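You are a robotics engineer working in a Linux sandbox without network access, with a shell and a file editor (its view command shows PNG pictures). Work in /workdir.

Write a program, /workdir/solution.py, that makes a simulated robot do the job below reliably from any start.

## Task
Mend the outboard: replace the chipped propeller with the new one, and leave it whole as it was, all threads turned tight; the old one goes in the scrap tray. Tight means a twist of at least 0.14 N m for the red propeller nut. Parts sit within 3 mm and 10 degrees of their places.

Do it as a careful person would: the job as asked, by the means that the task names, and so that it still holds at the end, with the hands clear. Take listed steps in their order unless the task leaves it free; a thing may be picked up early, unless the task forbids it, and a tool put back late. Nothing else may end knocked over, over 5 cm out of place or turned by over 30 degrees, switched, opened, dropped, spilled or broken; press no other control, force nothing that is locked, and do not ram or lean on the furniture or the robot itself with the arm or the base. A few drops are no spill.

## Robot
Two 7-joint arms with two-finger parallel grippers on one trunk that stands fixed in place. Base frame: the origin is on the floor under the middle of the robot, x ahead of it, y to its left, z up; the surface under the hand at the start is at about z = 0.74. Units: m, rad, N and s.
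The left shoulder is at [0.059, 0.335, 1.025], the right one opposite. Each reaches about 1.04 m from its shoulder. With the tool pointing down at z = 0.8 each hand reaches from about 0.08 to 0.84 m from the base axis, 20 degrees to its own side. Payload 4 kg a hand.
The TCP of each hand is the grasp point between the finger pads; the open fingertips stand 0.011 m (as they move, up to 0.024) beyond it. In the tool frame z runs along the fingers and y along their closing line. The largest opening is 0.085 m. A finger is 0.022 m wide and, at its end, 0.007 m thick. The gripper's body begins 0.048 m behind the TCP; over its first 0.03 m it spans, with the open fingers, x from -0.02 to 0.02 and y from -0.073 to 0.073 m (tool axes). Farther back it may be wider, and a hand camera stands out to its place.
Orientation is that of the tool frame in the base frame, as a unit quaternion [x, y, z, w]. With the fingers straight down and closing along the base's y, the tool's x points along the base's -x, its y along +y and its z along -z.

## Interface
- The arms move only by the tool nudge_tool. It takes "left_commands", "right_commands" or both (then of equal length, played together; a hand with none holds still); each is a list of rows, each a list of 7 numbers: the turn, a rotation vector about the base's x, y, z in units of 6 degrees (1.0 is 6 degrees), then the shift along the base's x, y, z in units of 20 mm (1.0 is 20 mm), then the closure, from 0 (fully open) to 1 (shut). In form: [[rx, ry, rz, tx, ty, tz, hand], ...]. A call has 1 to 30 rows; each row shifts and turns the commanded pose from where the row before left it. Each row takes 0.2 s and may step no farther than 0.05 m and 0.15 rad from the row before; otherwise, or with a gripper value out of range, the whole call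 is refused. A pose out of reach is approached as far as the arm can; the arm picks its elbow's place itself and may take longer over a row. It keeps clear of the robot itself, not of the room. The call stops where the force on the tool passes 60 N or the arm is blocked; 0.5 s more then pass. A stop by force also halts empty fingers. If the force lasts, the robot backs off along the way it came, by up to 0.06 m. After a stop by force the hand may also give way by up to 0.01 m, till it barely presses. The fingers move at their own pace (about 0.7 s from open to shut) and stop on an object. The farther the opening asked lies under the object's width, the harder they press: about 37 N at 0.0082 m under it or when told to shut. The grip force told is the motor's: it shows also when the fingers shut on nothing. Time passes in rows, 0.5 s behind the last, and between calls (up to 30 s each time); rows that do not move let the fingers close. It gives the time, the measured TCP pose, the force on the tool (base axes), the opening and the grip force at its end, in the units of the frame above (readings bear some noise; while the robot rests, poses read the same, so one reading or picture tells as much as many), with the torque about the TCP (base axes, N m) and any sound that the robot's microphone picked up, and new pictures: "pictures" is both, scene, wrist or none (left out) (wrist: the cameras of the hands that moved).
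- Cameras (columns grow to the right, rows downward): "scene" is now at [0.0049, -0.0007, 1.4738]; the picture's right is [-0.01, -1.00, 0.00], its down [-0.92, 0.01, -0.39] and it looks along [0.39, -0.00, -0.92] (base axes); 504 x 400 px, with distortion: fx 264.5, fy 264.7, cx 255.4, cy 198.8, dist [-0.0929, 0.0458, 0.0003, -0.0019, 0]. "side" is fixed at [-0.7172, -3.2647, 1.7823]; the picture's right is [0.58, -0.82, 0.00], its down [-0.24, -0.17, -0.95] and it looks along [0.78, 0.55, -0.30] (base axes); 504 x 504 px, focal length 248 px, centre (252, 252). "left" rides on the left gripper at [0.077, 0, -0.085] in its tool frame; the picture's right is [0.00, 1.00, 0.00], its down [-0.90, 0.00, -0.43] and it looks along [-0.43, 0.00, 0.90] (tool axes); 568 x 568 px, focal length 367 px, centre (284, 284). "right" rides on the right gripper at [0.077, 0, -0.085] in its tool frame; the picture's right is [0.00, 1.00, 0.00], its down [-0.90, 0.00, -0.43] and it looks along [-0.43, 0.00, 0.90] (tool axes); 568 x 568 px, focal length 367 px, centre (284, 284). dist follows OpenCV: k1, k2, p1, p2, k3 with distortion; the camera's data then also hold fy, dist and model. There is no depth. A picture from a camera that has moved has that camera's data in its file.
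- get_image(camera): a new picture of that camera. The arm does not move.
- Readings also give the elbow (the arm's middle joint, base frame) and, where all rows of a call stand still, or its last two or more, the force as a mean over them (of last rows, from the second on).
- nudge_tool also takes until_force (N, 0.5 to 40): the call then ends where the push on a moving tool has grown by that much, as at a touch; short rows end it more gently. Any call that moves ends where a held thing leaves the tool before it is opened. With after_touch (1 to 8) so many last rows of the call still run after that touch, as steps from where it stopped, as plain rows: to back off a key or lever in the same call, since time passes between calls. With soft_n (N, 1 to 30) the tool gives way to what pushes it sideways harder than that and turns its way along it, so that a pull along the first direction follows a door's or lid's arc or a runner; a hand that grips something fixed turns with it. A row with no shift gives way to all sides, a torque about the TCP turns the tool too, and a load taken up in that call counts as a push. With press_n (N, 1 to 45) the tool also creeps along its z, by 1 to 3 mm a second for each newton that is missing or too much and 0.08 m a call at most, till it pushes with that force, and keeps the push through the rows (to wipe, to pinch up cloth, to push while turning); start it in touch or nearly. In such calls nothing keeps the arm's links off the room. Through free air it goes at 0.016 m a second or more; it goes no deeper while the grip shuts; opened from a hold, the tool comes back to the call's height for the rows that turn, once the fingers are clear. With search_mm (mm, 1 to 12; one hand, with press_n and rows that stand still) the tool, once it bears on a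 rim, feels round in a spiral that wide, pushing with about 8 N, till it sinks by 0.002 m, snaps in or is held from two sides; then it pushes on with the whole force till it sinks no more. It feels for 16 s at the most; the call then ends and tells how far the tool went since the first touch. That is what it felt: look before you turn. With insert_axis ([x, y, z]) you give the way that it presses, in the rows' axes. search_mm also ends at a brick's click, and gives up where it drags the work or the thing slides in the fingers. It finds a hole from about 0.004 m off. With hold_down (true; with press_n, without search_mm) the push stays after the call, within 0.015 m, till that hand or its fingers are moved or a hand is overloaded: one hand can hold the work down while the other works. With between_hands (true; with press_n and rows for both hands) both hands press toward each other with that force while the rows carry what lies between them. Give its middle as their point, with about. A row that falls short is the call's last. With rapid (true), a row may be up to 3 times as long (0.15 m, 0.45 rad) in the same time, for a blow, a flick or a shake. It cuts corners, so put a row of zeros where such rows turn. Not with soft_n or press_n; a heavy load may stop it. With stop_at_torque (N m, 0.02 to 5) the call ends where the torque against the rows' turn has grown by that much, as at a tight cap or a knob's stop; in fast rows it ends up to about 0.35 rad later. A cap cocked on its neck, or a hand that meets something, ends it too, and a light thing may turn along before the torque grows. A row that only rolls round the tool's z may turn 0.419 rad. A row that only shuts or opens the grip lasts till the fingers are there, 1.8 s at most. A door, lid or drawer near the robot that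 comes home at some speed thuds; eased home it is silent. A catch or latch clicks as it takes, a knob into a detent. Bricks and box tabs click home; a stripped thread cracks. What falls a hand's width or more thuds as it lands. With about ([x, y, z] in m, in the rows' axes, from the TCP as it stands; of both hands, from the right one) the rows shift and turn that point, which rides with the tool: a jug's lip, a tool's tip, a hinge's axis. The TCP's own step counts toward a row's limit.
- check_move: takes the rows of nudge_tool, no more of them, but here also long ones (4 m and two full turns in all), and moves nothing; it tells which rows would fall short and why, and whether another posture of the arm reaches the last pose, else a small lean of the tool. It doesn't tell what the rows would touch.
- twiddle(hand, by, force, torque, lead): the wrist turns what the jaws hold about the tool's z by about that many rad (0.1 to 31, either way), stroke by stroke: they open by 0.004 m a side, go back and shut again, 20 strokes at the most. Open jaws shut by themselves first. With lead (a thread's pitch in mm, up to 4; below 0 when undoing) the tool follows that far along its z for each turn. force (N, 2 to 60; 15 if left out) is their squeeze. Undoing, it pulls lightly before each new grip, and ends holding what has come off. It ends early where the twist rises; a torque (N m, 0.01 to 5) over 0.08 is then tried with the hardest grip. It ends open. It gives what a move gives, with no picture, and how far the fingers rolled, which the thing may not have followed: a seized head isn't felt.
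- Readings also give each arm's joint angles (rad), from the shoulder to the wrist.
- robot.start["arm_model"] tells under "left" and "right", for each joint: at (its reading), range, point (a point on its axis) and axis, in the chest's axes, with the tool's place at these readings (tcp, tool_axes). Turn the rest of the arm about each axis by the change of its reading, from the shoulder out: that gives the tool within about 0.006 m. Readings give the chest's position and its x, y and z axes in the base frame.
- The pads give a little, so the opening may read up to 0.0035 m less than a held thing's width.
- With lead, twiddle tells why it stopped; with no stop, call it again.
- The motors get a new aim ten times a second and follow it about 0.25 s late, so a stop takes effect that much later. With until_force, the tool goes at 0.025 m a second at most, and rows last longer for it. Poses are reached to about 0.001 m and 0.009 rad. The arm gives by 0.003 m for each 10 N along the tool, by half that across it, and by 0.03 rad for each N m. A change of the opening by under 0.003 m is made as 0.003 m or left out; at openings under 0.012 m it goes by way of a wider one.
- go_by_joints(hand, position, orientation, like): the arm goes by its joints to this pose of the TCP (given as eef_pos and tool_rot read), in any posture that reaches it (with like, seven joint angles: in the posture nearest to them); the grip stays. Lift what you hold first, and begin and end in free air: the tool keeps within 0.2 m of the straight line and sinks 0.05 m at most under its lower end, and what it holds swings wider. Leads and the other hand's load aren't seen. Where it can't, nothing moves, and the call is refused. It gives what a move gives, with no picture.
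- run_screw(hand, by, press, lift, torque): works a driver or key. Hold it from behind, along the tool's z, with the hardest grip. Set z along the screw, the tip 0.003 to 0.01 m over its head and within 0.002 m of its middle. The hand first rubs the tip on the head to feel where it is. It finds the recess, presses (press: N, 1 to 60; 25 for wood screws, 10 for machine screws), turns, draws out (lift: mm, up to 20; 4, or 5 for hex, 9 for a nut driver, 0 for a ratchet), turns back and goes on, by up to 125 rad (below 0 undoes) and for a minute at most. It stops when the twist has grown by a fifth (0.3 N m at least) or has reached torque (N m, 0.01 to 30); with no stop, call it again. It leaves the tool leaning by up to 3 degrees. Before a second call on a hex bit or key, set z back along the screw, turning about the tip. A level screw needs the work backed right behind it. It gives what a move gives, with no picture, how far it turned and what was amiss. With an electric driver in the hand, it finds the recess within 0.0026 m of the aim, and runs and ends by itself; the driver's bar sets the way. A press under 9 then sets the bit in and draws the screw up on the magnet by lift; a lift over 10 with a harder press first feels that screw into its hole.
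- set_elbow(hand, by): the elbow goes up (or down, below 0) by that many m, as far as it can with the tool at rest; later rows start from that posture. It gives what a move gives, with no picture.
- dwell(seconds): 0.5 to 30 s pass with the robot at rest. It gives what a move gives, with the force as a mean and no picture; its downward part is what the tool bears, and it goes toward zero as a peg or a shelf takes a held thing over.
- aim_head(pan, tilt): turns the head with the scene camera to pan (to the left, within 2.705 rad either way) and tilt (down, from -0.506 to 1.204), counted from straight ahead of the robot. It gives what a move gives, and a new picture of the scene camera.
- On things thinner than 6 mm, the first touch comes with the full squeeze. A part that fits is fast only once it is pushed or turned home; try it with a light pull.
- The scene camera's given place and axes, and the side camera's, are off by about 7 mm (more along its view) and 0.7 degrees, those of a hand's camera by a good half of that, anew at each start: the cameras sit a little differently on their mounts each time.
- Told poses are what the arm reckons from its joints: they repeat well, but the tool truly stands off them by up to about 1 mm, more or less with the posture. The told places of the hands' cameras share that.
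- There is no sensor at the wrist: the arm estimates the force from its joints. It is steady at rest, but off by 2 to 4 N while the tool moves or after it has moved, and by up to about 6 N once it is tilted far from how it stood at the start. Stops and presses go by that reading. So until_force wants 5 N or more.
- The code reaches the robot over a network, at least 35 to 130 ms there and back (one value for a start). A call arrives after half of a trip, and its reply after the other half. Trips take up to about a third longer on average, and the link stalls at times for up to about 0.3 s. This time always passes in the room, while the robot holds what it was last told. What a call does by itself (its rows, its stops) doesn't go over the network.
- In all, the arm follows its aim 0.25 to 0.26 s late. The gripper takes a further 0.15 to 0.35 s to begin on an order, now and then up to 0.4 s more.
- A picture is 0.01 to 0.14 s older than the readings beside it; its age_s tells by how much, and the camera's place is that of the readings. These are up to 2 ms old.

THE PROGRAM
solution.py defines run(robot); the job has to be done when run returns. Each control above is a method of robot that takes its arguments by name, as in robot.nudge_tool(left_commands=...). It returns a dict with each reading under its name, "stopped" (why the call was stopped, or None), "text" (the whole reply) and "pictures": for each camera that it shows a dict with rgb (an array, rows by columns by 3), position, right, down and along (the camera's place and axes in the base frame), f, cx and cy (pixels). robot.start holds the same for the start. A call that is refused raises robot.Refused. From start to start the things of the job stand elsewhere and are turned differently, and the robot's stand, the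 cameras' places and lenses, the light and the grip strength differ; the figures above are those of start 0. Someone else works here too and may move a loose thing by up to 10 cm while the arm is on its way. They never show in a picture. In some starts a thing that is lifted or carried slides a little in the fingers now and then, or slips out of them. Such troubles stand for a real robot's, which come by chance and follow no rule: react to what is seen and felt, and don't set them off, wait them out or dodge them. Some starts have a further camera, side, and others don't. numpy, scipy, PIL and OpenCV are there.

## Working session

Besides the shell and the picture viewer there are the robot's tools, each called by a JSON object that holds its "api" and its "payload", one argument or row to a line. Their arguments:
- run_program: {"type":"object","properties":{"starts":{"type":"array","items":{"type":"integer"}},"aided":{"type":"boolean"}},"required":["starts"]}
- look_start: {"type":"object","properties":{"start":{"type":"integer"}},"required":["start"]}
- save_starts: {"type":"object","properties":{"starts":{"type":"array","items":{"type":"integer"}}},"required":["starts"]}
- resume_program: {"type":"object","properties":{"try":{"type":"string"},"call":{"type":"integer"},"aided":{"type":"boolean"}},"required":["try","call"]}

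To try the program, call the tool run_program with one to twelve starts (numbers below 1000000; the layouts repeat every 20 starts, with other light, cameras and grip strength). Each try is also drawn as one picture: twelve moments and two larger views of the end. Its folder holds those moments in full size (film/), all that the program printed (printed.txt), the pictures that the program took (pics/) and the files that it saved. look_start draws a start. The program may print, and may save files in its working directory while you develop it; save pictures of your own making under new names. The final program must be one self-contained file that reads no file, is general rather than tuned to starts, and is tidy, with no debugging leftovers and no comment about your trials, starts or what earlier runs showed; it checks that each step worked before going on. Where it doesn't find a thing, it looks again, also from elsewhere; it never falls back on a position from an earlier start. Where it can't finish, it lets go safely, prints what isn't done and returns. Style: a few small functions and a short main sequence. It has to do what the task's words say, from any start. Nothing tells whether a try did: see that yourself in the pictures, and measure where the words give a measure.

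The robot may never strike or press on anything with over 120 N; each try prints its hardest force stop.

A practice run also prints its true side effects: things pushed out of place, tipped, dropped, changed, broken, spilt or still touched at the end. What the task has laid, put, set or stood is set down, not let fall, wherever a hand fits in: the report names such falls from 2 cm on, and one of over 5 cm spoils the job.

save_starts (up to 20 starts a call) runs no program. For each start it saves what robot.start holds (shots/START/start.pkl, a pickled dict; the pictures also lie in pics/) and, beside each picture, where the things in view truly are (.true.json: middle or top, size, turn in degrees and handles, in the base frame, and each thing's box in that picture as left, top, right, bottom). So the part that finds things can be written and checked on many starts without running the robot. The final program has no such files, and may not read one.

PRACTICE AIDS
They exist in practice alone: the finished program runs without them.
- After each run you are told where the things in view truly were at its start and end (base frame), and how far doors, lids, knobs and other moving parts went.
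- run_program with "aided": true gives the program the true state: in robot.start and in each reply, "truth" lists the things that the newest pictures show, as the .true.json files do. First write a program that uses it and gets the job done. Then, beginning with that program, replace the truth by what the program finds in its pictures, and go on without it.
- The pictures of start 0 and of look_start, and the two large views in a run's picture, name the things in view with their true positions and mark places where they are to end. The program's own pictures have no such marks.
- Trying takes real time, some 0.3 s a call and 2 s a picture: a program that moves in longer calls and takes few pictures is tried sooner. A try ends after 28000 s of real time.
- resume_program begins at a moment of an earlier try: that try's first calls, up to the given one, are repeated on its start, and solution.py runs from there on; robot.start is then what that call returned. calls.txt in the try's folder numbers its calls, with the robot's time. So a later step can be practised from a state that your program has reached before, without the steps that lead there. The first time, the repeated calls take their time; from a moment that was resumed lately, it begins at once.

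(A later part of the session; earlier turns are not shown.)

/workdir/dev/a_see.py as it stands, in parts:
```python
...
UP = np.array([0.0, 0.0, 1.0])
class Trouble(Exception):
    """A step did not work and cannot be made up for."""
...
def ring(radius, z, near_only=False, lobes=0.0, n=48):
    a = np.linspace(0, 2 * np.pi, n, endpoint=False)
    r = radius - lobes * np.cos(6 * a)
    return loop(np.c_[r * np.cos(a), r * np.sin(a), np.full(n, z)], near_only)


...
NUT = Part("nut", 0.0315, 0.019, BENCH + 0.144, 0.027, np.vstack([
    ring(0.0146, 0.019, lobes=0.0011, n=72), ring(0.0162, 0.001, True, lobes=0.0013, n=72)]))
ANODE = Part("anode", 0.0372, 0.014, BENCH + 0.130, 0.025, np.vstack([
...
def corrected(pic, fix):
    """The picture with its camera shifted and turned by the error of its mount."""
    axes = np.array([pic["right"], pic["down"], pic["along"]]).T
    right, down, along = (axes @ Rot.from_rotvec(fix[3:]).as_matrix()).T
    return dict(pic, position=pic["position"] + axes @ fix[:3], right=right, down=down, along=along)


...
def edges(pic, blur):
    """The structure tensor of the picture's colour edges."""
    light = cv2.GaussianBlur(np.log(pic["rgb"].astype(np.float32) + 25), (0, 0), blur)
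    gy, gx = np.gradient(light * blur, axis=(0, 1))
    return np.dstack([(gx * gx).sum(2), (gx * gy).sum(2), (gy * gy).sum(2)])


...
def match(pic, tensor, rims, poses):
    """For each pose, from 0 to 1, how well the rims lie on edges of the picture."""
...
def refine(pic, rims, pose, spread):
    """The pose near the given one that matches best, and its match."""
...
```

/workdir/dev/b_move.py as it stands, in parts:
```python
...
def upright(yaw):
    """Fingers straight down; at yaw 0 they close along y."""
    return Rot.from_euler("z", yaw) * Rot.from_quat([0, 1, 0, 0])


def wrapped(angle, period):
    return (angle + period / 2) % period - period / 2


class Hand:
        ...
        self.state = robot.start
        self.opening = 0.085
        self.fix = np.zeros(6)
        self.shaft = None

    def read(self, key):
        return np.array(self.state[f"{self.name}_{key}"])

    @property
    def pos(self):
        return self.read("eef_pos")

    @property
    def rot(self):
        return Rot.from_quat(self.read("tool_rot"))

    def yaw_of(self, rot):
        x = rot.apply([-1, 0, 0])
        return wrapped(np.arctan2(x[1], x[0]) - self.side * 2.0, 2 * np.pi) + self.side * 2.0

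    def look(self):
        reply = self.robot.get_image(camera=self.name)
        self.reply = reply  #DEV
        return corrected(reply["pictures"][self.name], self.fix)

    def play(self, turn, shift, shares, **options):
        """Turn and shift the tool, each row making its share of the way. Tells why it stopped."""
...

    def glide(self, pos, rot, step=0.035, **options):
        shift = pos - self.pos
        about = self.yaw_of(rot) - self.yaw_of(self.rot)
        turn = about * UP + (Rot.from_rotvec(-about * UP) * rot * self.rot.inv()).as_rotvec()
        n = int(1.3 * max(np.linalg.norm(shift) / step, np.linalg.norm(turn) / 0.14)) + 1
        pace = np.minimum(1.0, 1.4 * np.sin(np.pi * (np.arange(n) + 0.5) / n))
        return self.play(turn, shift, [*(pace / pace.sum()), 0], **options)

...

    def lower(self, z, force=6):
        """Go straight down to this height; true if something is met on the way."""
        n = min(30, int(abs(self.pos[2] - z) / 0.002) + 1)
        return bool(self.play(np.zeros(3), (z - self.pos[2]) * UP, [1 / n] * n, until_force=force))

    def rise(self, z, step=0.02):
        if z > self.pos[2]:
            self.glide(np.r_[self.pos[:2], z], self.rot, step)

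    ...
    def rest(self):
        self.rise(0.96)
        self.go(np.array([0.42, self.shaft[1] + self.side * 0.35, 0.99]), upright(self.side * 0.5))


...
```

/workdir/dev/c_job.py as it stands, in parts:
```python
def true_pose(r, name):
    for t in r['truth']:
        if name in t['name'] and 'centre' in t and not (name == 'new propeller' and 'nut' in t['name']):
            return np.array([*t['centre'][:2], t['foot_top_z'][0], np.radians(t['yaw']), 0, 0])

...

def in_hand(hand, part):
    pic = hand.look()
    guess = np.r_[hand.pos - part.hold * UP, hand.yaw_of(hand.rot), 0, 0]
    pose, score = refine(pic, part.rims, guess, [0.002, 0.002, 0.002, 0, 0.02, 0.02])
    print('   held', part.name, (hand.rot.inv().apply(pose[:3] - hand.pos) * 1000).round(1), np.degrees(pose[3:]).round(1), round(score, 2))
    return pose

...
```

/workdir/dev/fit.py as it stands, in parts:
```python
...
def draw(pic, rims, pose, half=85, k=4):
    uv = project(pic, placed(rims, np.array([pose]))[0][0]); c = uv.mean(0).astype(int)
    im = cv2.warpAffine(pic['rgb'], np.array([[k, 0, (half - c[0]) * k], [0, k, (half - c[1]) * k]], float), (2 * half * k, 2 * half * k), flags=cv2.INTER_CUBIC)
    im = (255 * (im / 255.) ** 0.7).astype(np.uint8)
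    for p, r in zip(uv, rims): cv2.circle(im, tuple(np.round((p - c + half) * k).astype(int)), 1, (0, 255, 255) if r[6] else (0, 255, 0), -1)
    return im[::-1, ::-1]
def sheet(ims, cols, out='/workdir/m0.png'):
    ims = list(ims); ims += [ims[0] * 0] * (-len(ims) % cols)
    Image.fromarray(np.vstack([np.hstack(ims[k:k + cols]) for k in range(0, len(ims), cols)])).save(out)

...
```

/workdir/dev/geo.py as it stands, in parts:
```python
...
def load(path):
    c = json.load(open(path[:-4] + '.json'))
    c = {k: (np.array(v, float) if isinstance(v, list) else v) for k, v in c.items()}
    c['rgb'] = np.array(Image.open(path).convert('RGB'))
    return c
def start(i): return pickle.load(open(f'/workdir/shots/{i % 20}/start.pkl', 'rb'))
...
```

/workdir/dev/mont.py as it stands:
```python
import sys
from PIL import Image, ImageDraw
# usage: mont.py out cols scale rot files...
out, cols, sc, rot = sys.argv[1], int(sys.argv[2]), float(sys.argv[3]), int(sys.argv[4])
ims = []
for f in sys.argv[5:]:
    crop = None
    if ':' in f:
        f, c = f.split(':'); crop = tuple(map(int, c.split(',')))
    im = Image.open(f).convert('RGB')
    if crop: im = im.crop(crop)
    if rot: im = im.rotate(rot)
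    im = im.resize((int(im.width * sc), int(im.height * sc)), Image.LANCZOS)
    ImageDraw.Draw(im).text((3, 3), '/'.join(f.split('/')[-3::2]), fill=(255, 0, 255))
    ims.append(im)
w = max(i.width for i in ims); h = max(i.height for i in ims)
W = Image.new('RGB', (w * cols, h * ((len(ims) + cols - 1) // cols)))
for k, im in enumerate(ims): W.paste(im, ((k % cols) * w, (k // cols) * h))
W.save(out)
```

View /workdir/runs/010_start6/film.png

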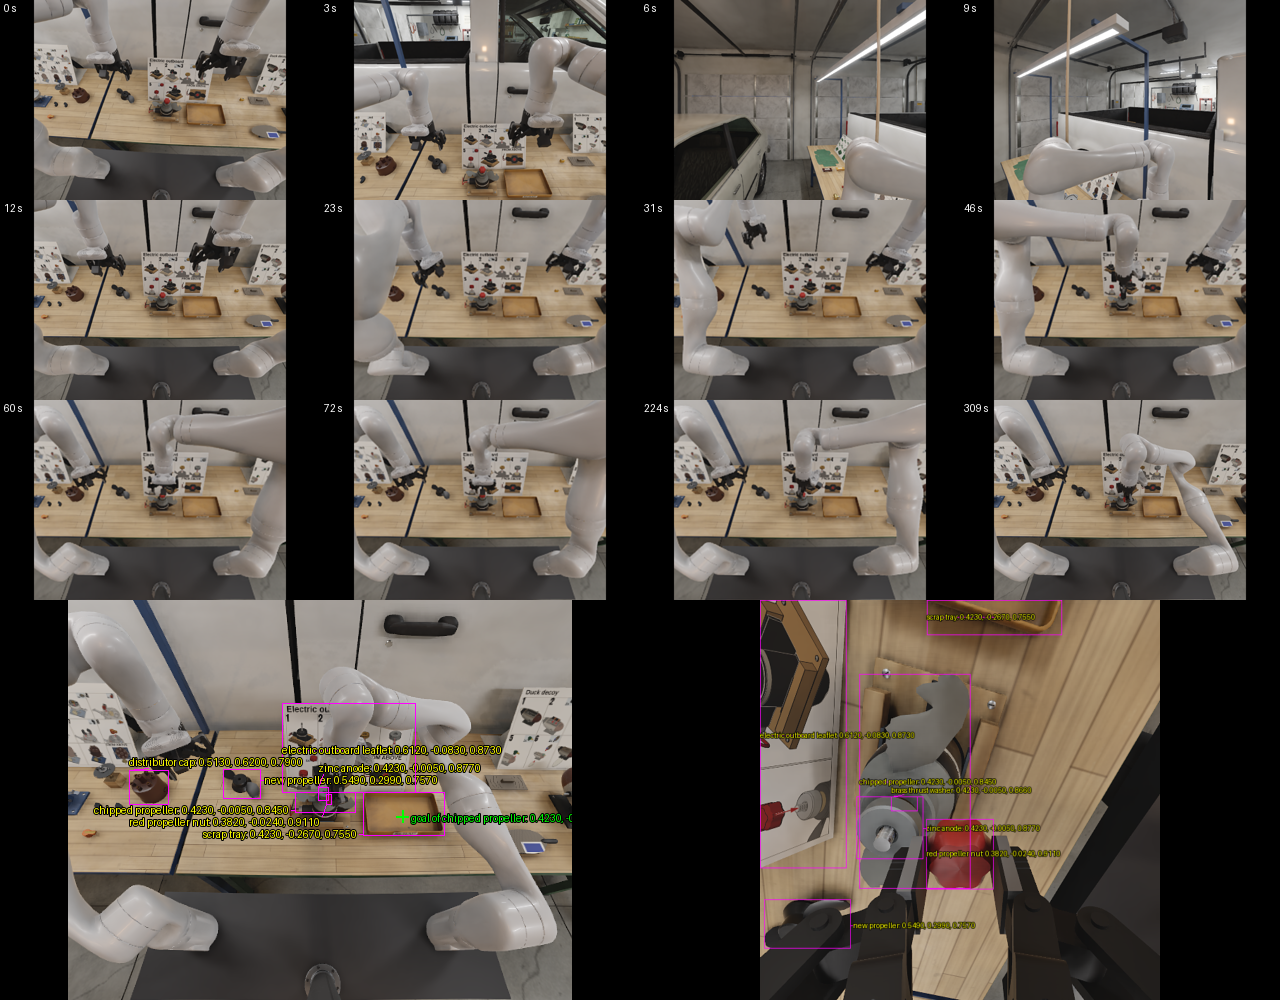

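```bash
cd /workdir; P=runs/010_start6/pics; python3 dev/mont.py m0.png 3 2.2 180 $P/029_left.png:184,200,384,400 $P/031_left.png:184,200,384,400 $P/034_left.png:184,200,384,400 $P/044_right.png:184,200,384,400 $P/048_right.png:184,200,384,400 $P/060_right.png:184,280,384,480
python3 - <<'E'
import pickle,numpy as np
s=pickle.load(open('/workdir/shots/6/start.pkl','rb'))
for h in ('left','right'):
    m=s['arm_model'][h]; print(h,m['at'],m['range'],m['axis'][6], s[h+'_tool_rot'])
import glob
for i in range(20):
    s=pickle.load(open(f'/workdir/shots/{i}/start.pkl','rb')); print(i,s['left_joint angles'],s['right_joint angles'], s['left_eef_pos'], s['right_eef_pos'])
E
```

```text
left [-0.08674, 0.13073, -0.44017, 1.58441, 0.05445, 1.44025, 2.78502] [[-3.05433, 3.05433], [-2.19911, 2.19911], [-3.05433, 3.05433], [0.03491, 2.53073], [-3.05433, 3.05433], [-2.04204, 2.04204], [-3.05433, 3.05433]] [-0.0018, -0.001, -1.0] [0.0, 1.0, -0.001, -0.001]
right [0.4962, 0.03875, -0.04346, 1.3734, 0.0014, 1.72945, 2.60263] [[-3.05433, 3.05433], [-2.19911, 2.19911], [-3.05433, 3.05433], [0.03491, 2.53073], [-3.05433, 3.05433], [-2.04204, 2.04204], [-3.05433, 3.05433]] [0.0002, -0.0003, 1.0] [0.0, 1.0, 0.0, 0.0]
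0 [-0.225, 0.483, -1.148, 1.365, 0.436, 1.564, 2.262] [-0.689, 0.513, -1.321, 1.447, 0.496, 1.557, 2.538] [0.4395, 0.1351, 1.0917] [0.4646, -0.2821, 1.0841]
1 [1.396, -0.145, 1.094, 1.48, 0.129, 1.728, 2.857] [0.358, 0.398, -0.339, 1.234, 0.129, 1.532, 2.464] [0.3552, 0.2922, 1.1824] [0.4534, -0.0767, 1.0923]
2 [-0.005, 0.086, -0.298, 1.419, 0.026, 1.639, 2.85] [0.627, 0.161, -0.028, 1.356, 0.005, 1.625, 2.489] [0.3927, 0.2393, 1.1571] [0.3628, -0.0989, 1.1478]
3 [-0.15, 0.178, -0.6, 1.332, 0.099, 1.66, 2.704] [0.593, 0.112, -0.012, 1.328, 0.002, 1.7, 2.536] [0.4104, 0.2085, 1.1596] [0.3548, -0.1247, 1.1742]
4 [1.288, -0.091, 1.047, 1.499, 0.079, 1.688, 2.908] [0.438, 0.414, -0.264, 1.087, 0.106, 1.651, 2.468] [0.3611, 0.285, 1.1719] [0.4557, -0.0632, 1.1273]
5 [0.534, 0.112, -0.082, 1.381, 0.01, 1.651, 2.527] [-0.361, 0.309, -1.012, 1.459, 0.262, 1.517, 2.499] [0.3542, 0.1247, 1.1585] [0.4197, -0.1879, 1.1021]
6 [-0.087, 0.131, -0.44, 1.585, 0.054, 1.44, 2.786] [0.496, 0.038, -0.044, 1.374, 0.002, 1.73, 2.602] [0.4004, 0.2252, 1.0918] [0.3395, -0.1619, 1.1854]
7 [0.211, 0.077, -0.391, 1.417, 0.031, 1.655, 2.546] [-0.295, 0.29, -0.937, 1.36, 0.232, 1.606, 2.527] [0.3453, 0.1479, 1.161] [0.4208, -0.1848, 1.1325]
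8 [0.663, 0.166, 0.023, 1.236, -0.005, 1.74, 2.499] [-0.571, 0.342, -1.232, 1.564, 0.326, 1.464, 2.461] [0.3625, 0.1009, 1.1829] [0.4092, -0.2101, 1.0826]
9 [-0.14, 0.215, -0.646, 1.403, 0.127, 1.566, 2.646] [0.152, 0.36, -0.536, 1.337, 0.182, 1.494, 2.468] [0.4175, 0.1929, 1.1266] [0.4456, -0.1137, 1.0868]
10 [0.74, 0.298, 0.354, 1.477, -0.105, 1.382, 2.761] [-0.696, 0.475, -1.288, 1.412, 0.454, 1.583, 2.588] [0.4411, 0.1286, 1.0576] [0.4619, -0.287, 1.0996]
11 [0.028, 0.22, -0.475, 1.311, 0.101, 1.637, 2.655] [0.576, 0.15, -0.075, 1.319, 0.012, 1.672, 2.494] [0.4226, 0.1817, 1.147] [0.3609, -0.1064, 1.1632]
12 [0.569, 0.103, -0.028, 1.326, 0.003, 1.712, 2.545] [-0.072, 0.316, -0.717, 1.41, 0.206, 1.492, 2.501] [0.3528, 0.1306, 1.1779] [0.4335, -0.1541, 1.0926]
13 [1.257, 0.278, 0.782, 1.243, -0.195, 1.696, 2.621] [-0.597, 0.525, -1.262, 1.419, 0.499, 1.55, 2.51] [0.3714, 0.058, 1.1574] [0.4756, -0.2631, 1.0792]
14 [-0.049, 0.216, -0.541, 1.471, 0.112, 1.485, 2.651] [-0.087, 0.328, -0.745, 1.443, 0.222, 1.457, 2.485] [0.4198, 0.1876, 1.1003] [0.4332, -0.1521, 1.0805]
15 [0.387, 0.611, -0.271, 0.789, 0.157, 1.756, 2.559] [2.103, -0.489, 1.234, 1.506, 0.473, 1.784, 2.337] [0.5389, 0.0688, 1.1197] [0.3753, -0.2659, 1.1592]
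16 [-0.251, 0.117, -0.602, 1.482, 0.066, 1.564, 2.793] [-0.304, 0.305, -0.948, 1.466, 0.251, 1.496, 2.503] [0.3958, 0.2336, 1.1317] [0.4216, -0.1823, 1.0963]
17 [0.059, 0.229, -0.457, 1.283, 0.099, 1.655, 2.646] [-0.014, 0.258, -0.59, 1.286, 0.143, 1.639, 2.592] [0.424, 0.1758, 1.152] [0.4279, -0.1681, 1.1452]
18 [0.124, 0.166, -0.279, 1.4, 0.047, 1.583, 2.742] [0.157, 0.332, -0.499, 1.293, 0.157, 1.555, 2.505] [0.4149, 0.1989, 1.1346] [0.4425, -0.1227, 1.11]
19 [0.684, 0.469, 0.134, 0.794, -0.065, 1.88, 2.557] [-0.908, 0.56, -1.541, 1.534, 0.559, 1.587, 2.524] [0.4579, 0.0425, 1.186] [0.4376, -0.3219, 1.0835]
```

View /workdir/m0.png

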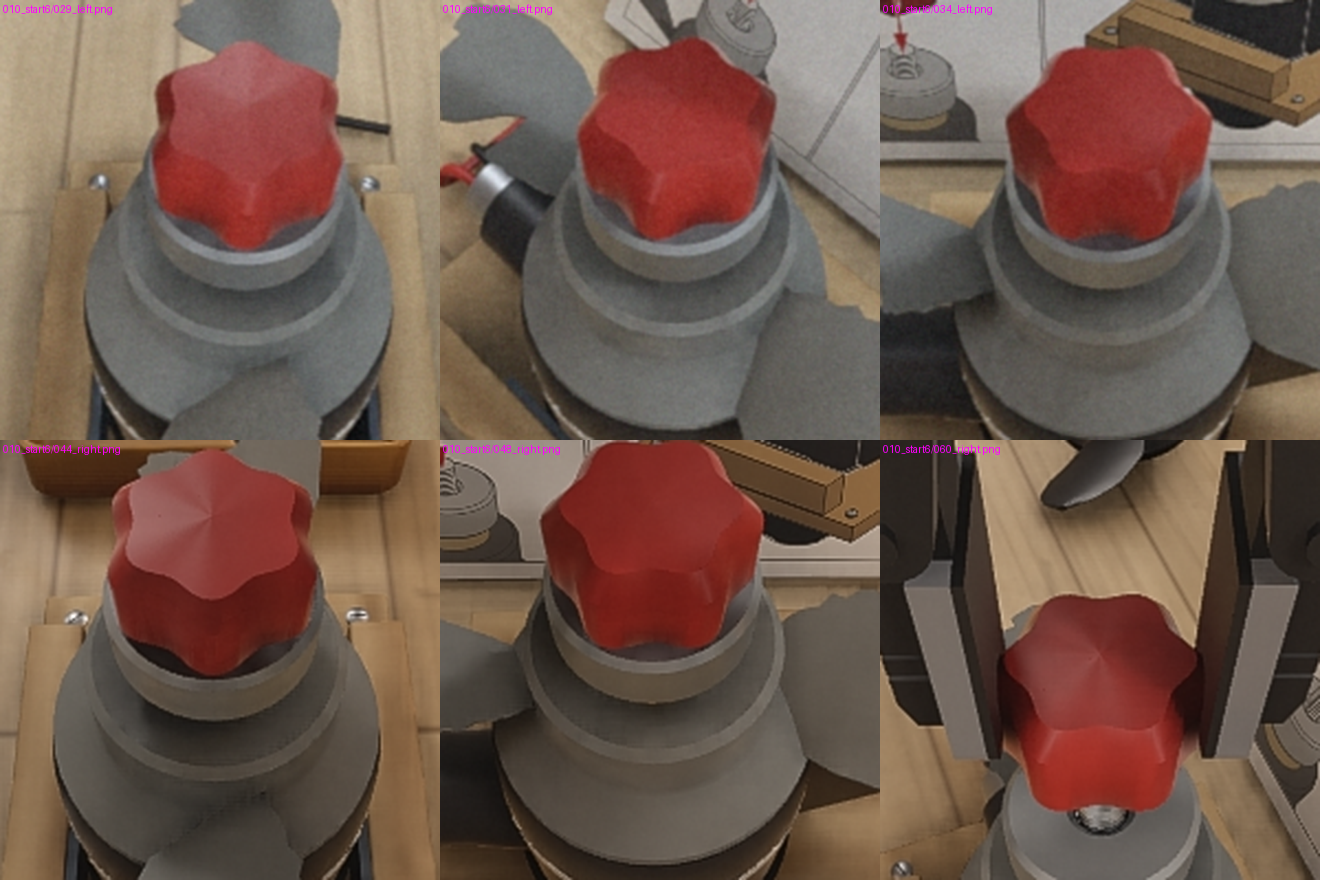

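```bash
cd /workdir/dev; cat > tune_nut.py <<'E'
import sys; sys.path.insert(0,'.')
from a_see import *
from geo import load
from fit import draw, sheet
from scipy.optimize import minimize
P='/workdir/runs/010_start6/pics/'
F=['029_left','031_left','034_left','044_right','046_right','048_right']
fix={'left':np.array([2,2.3,-10.3,-10.6,6.1,-6.1])/1000,'right':np.array([1.2,-2.9,.6,-11,-3.5,-17.2])/1000}
pics=[corrected(load(P+f+'.png'),fix[f.split('_')[1]]) for f in F]
below=np.vstack([ring(0.0173,0,True),ring(0.0186,-0.0013,True),ring(0.0186,-0.0127,True),ring(0.0242,-0.022,True),ring(0.0257,-0.0235,True)])
def nut(p): return np.vstack([ring(p[0],0.019,lobes=p[1],n=72), ring(p[2],p[4],True,lobes=p[3],n=72)])
p=np.array([0.0146,0.0011,0.0162,0.0013,0.0005])
poses=[np.array([0.423,-0.005,0.884,0,0,0.]) for _ in pics]
for it in range(3):
    rims=np.vstack([nut(p),below])
    res=[refine(pic,rims,q,[0.002,0.002,0.003,0.05,0.01,0.01]) for pic,q in zip(pics,poses)]
    poses=[r[0] for r in res]
    T=[edges(pic,1.0) for pic in pics]
    best=None
    for s in range(6):
        p0=p+np.random.randn(5)*0.0005*(s>0)
        r=minimize(lambda v:-sum(match(pic,t,nut(v/1000),q[None])[0] for pic,t,q in zip(pics,T,poses)),p0*1000,method='Nelder-Mead',options=dict(initial_simplex=np.vstack([p0*1000,p0*1000+0.5*np.eye(5)])))
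        if best is None or r.fun<best.fun: best=r
    p=best.x/1000; print(best.x.round(2),best.fun/6)
for q,r in zip(poses,res): print((q[:3]*1000).round(1),np.degrees(q[3:]).round(1),round(r[1],2))
sheet([draw(pic,np.vstack([nut(p),below]),q,75,3) for pic,q in zip(pics,poses)],3)
E
python3 tune_nut.py
```

```text
[14.48  1.17 16.44  1.6   1.63] -0.5044203478247163
[14.39  1.24 19.33 -0.12  3.26] -0.5129349041787502
[14.29  1.24 17.14 -0.06 -1.07] -0.5321737846960621
[423.9  -2.3 882. ] [-0.2  2.3 -2.5] 0.48
[425.3  -2.4 880. ] [ 0.6  3.4 -1.2] 0.47
[424.9  -4.6 882.2] [-0.1  3.   1.5] 0.49
[423.1  -6.8 879.6] [0.6 0.7 4.8] 0.52
[424.6  -5.  880.7] [3.4 3.3 2.4] 0.52
[424.1  -3.5 882.1] [1.6 2.9 1. ] 0.51
```

View /workdir/m0.png

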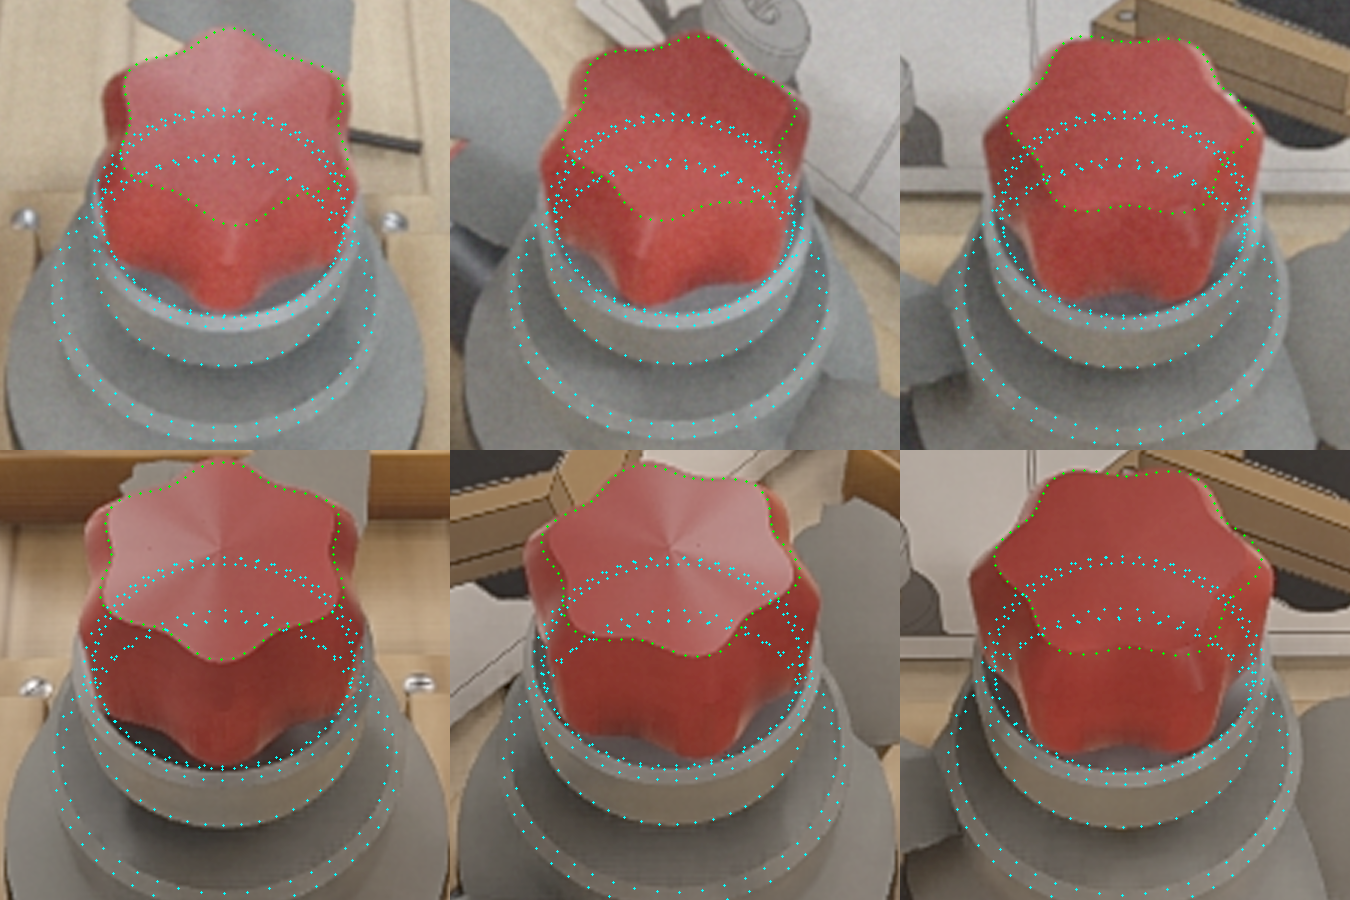

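```bash
cd /workdir/dev
python3 - <<'E'
s=open('a_see.py').read()
s=s.replace("ring(0.0146, 0.019, lobes=0.0011, n=72), ring(0.0162, 0.001, True, lobes=0.0013, n=72)","ring(0.0143, 0.019, lobes=0.0012, n=72), ring(0.0162, 0.0005, True, lobes=0.0013, n=72)")
open('a_see.py','w').write(s)
s=open('b_move.py').read()
a=s.index("    def yaw_of(self, rot):"); b=s.index("    def look(self):")
s=s[:a]+'''    @property
    def yaw(self):
        x, about = self.rot.apply([-1, 0, 0]), self.side * (2.5 - self.read("joint angles")[6])
        return about + wrapped(np.arctan2(x[1], x[0]) - about, 2 * np.pi)

'''+s[b:]
a=s.index("    def glide("); b=s.index("    def lower(")
s=s[:a]+'''    def glide(self, shift, turn=np.zeros(3), step=0.035):
        n = int(1.3 * max(np.linalg.norm(shift) / step, np.linalg.norm(turn) / 0.14)) + 1
        pace = np.minimum(1.0, 1.4 * np.sin(np.pi * (np.arange(n) + 0.5) / n))
        return self.play(turn, shift, [*(pace / pace.sum()), 0])

    def go(self, pos, yaw=None, lean=Rot.identity(), within=0.004):
        """Move in free air, and correct what is left over until the TCP is within so much."""
        yaw = self.yaw if yaw is None else yaw
        goal = lean * upright(yaw)
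        for _ in range(5):
            spin = (yaw - self.yaw) * UP
            stopped = self.glide(pos - self.pos, spin + (Rot.from_rotvec(-spin) * goal * self.rot.inv()).as_rotvec())
            miss = max(np.linalg.norm(pos - self.pos), 0.06 * (goal * self.rot.inv()).magnitude())
            if stopped or miss < within:
                break
        if miss > 0.01:
            raise Trouble(f"the {self.name} hand did not get to {np.round(pos, 3)}: {stopped}")

'''+s[b:]
s=s.replace("self.glide(np.r_[self.pos[:2], z], self.rot, step)","self.glide((z - self.pos[2]) * UP, step=step)")
s=s.replace("upright(self.side * 0.5))","self.side * 0.5)")
open('b_move.py','w').write(s)
import re
s=open('c_job.py').read()
s=s.replace("hand.yaw_of(hand.rot)","hand.yaw")
s=re.sub(r"upright\(([^()]*)\)",r"\1",s)
s=s.replace("def in_hand(hand, part):\n    pic = hand.look()","def in_hand(hand, part):\n    pic = hand.look()\n    t = true_pose(hand.reply, part.name)\n    if t is not None: print('   true', (hand.rot.inv().apply(t[:3] - hand.pos) * 1000).round(1))")
s=s.replace("[0.002, 0.002, 0.002, 0, 0.02, 0.02]","[0.002, 0.002, 0, 0.1 * (part is NUT), 0.02, 0.02]")
open('c_job.py','w').write(s)
E
grep -n "go(" c_job.py | head -30; cat a_see.py b_move.py c_job.py z_log.py > ../solution.py
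```

```text
10:        hand.go(np.array([guess[0] - back, guess[1], z]), hand.side * yaw * QUARTER)
27:    hand.go(np.r_[pose[:2], max(pose[2] + part.hold + 0.03, 0)], yaw, within=0.0006)
36:    hand.go(np.r_[xy, CARRY + part.hold], yaw)
38:    hand.go(np.r_[xy, z + part.hold + 0.015])
46:    hand.go(np.r_[xy, 0.95], 0)
50:    hand.go(np.r_[pose[:2], 0.86], yaw)
58:    hand.go(np.r_[hand.shaft, CARRY + part.hold], yaw)
59:    hand.go(np.r_[hand.shaft, SHAFT_TIP + 0.005 + part.hold], yaw)
62:    hand.go(hand.pos + np.r_[hand.shaft - pose[:2], -0.002], yaw, within=0.0003)
70:    right.go(np.array([0.42, nut[1] - 0.35, 1.08]), -0.5)
76:    right.go(np.r_[S, 0.935], 0, within=0.0005); right.lower(NUT.seat + NUT.hold); right.grip(0)
84:        right.go(np.r_[S, 0.95], 0)
87:                right.go(np.r_[S, 0.925], y); right.look()
90:    right.go(np.r_[S, 0.95], -QUARTER)
```

{"api": "run_program", "payload": {
  "starts": [6],
  "aided": true
}}

```text
start 6: the program ran to its end; ended at 719 s after 231 calls; force stops 0; side effects: none; picture: runs/011_start6/film.png
truly, at the start (base frame, m): new propeller middle [0.549, 0.299, 0.757], turned -121.0 degrees; brass thrust washer middle [0.423, -0.005, 0.866], turned -90.0 degrees; zinc anode middle [0.423, -0.005, 0.877], turned -90.0 degrees; red propeller nut middle [0.423, -0.005, 0.893], turned -90.0 degrees; chipped propeller middle [0.423, -0.005, 0.845], turned -90.0 degrees; scrap tray top [0.423, -0.267, 0.743], turned 90.0 degrees
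truly, at the end (base frame, m): new propeller middle [0.489, -0.095, 0.768], turned -108.0 degrees; zinc anode middle [0.423, -0.005, 0.847], turned -97.0 degrees; red propeller nut middle [0.423, -0.005, 0.893], turned -90.0 degrees; chipped propeller middle [0.423, -0.266, 0.761], turned -90.0 degrees; scrap tray top [0.423, -0.267, 0.743], turned 90.0 degrees; scrap tray middle [0.423, -0.267, 0.755], turned -90.0 degrees; remote receiver middle [0.563, -0.57, 0.752], turned 0.0 degrees; distributor cap middle [0.513, 0.62, 0.79], turned -90.0 degrees; electric outboard leaflet middle [0.614, -0.083, 0.873], turned -90.0 degrees; decoy wing middle [0.316, -0.66, 0.759], turned 0.0 degrees; battery hatch middle [0.563, -0.705, 0.752], turned -90.0 degrees
```

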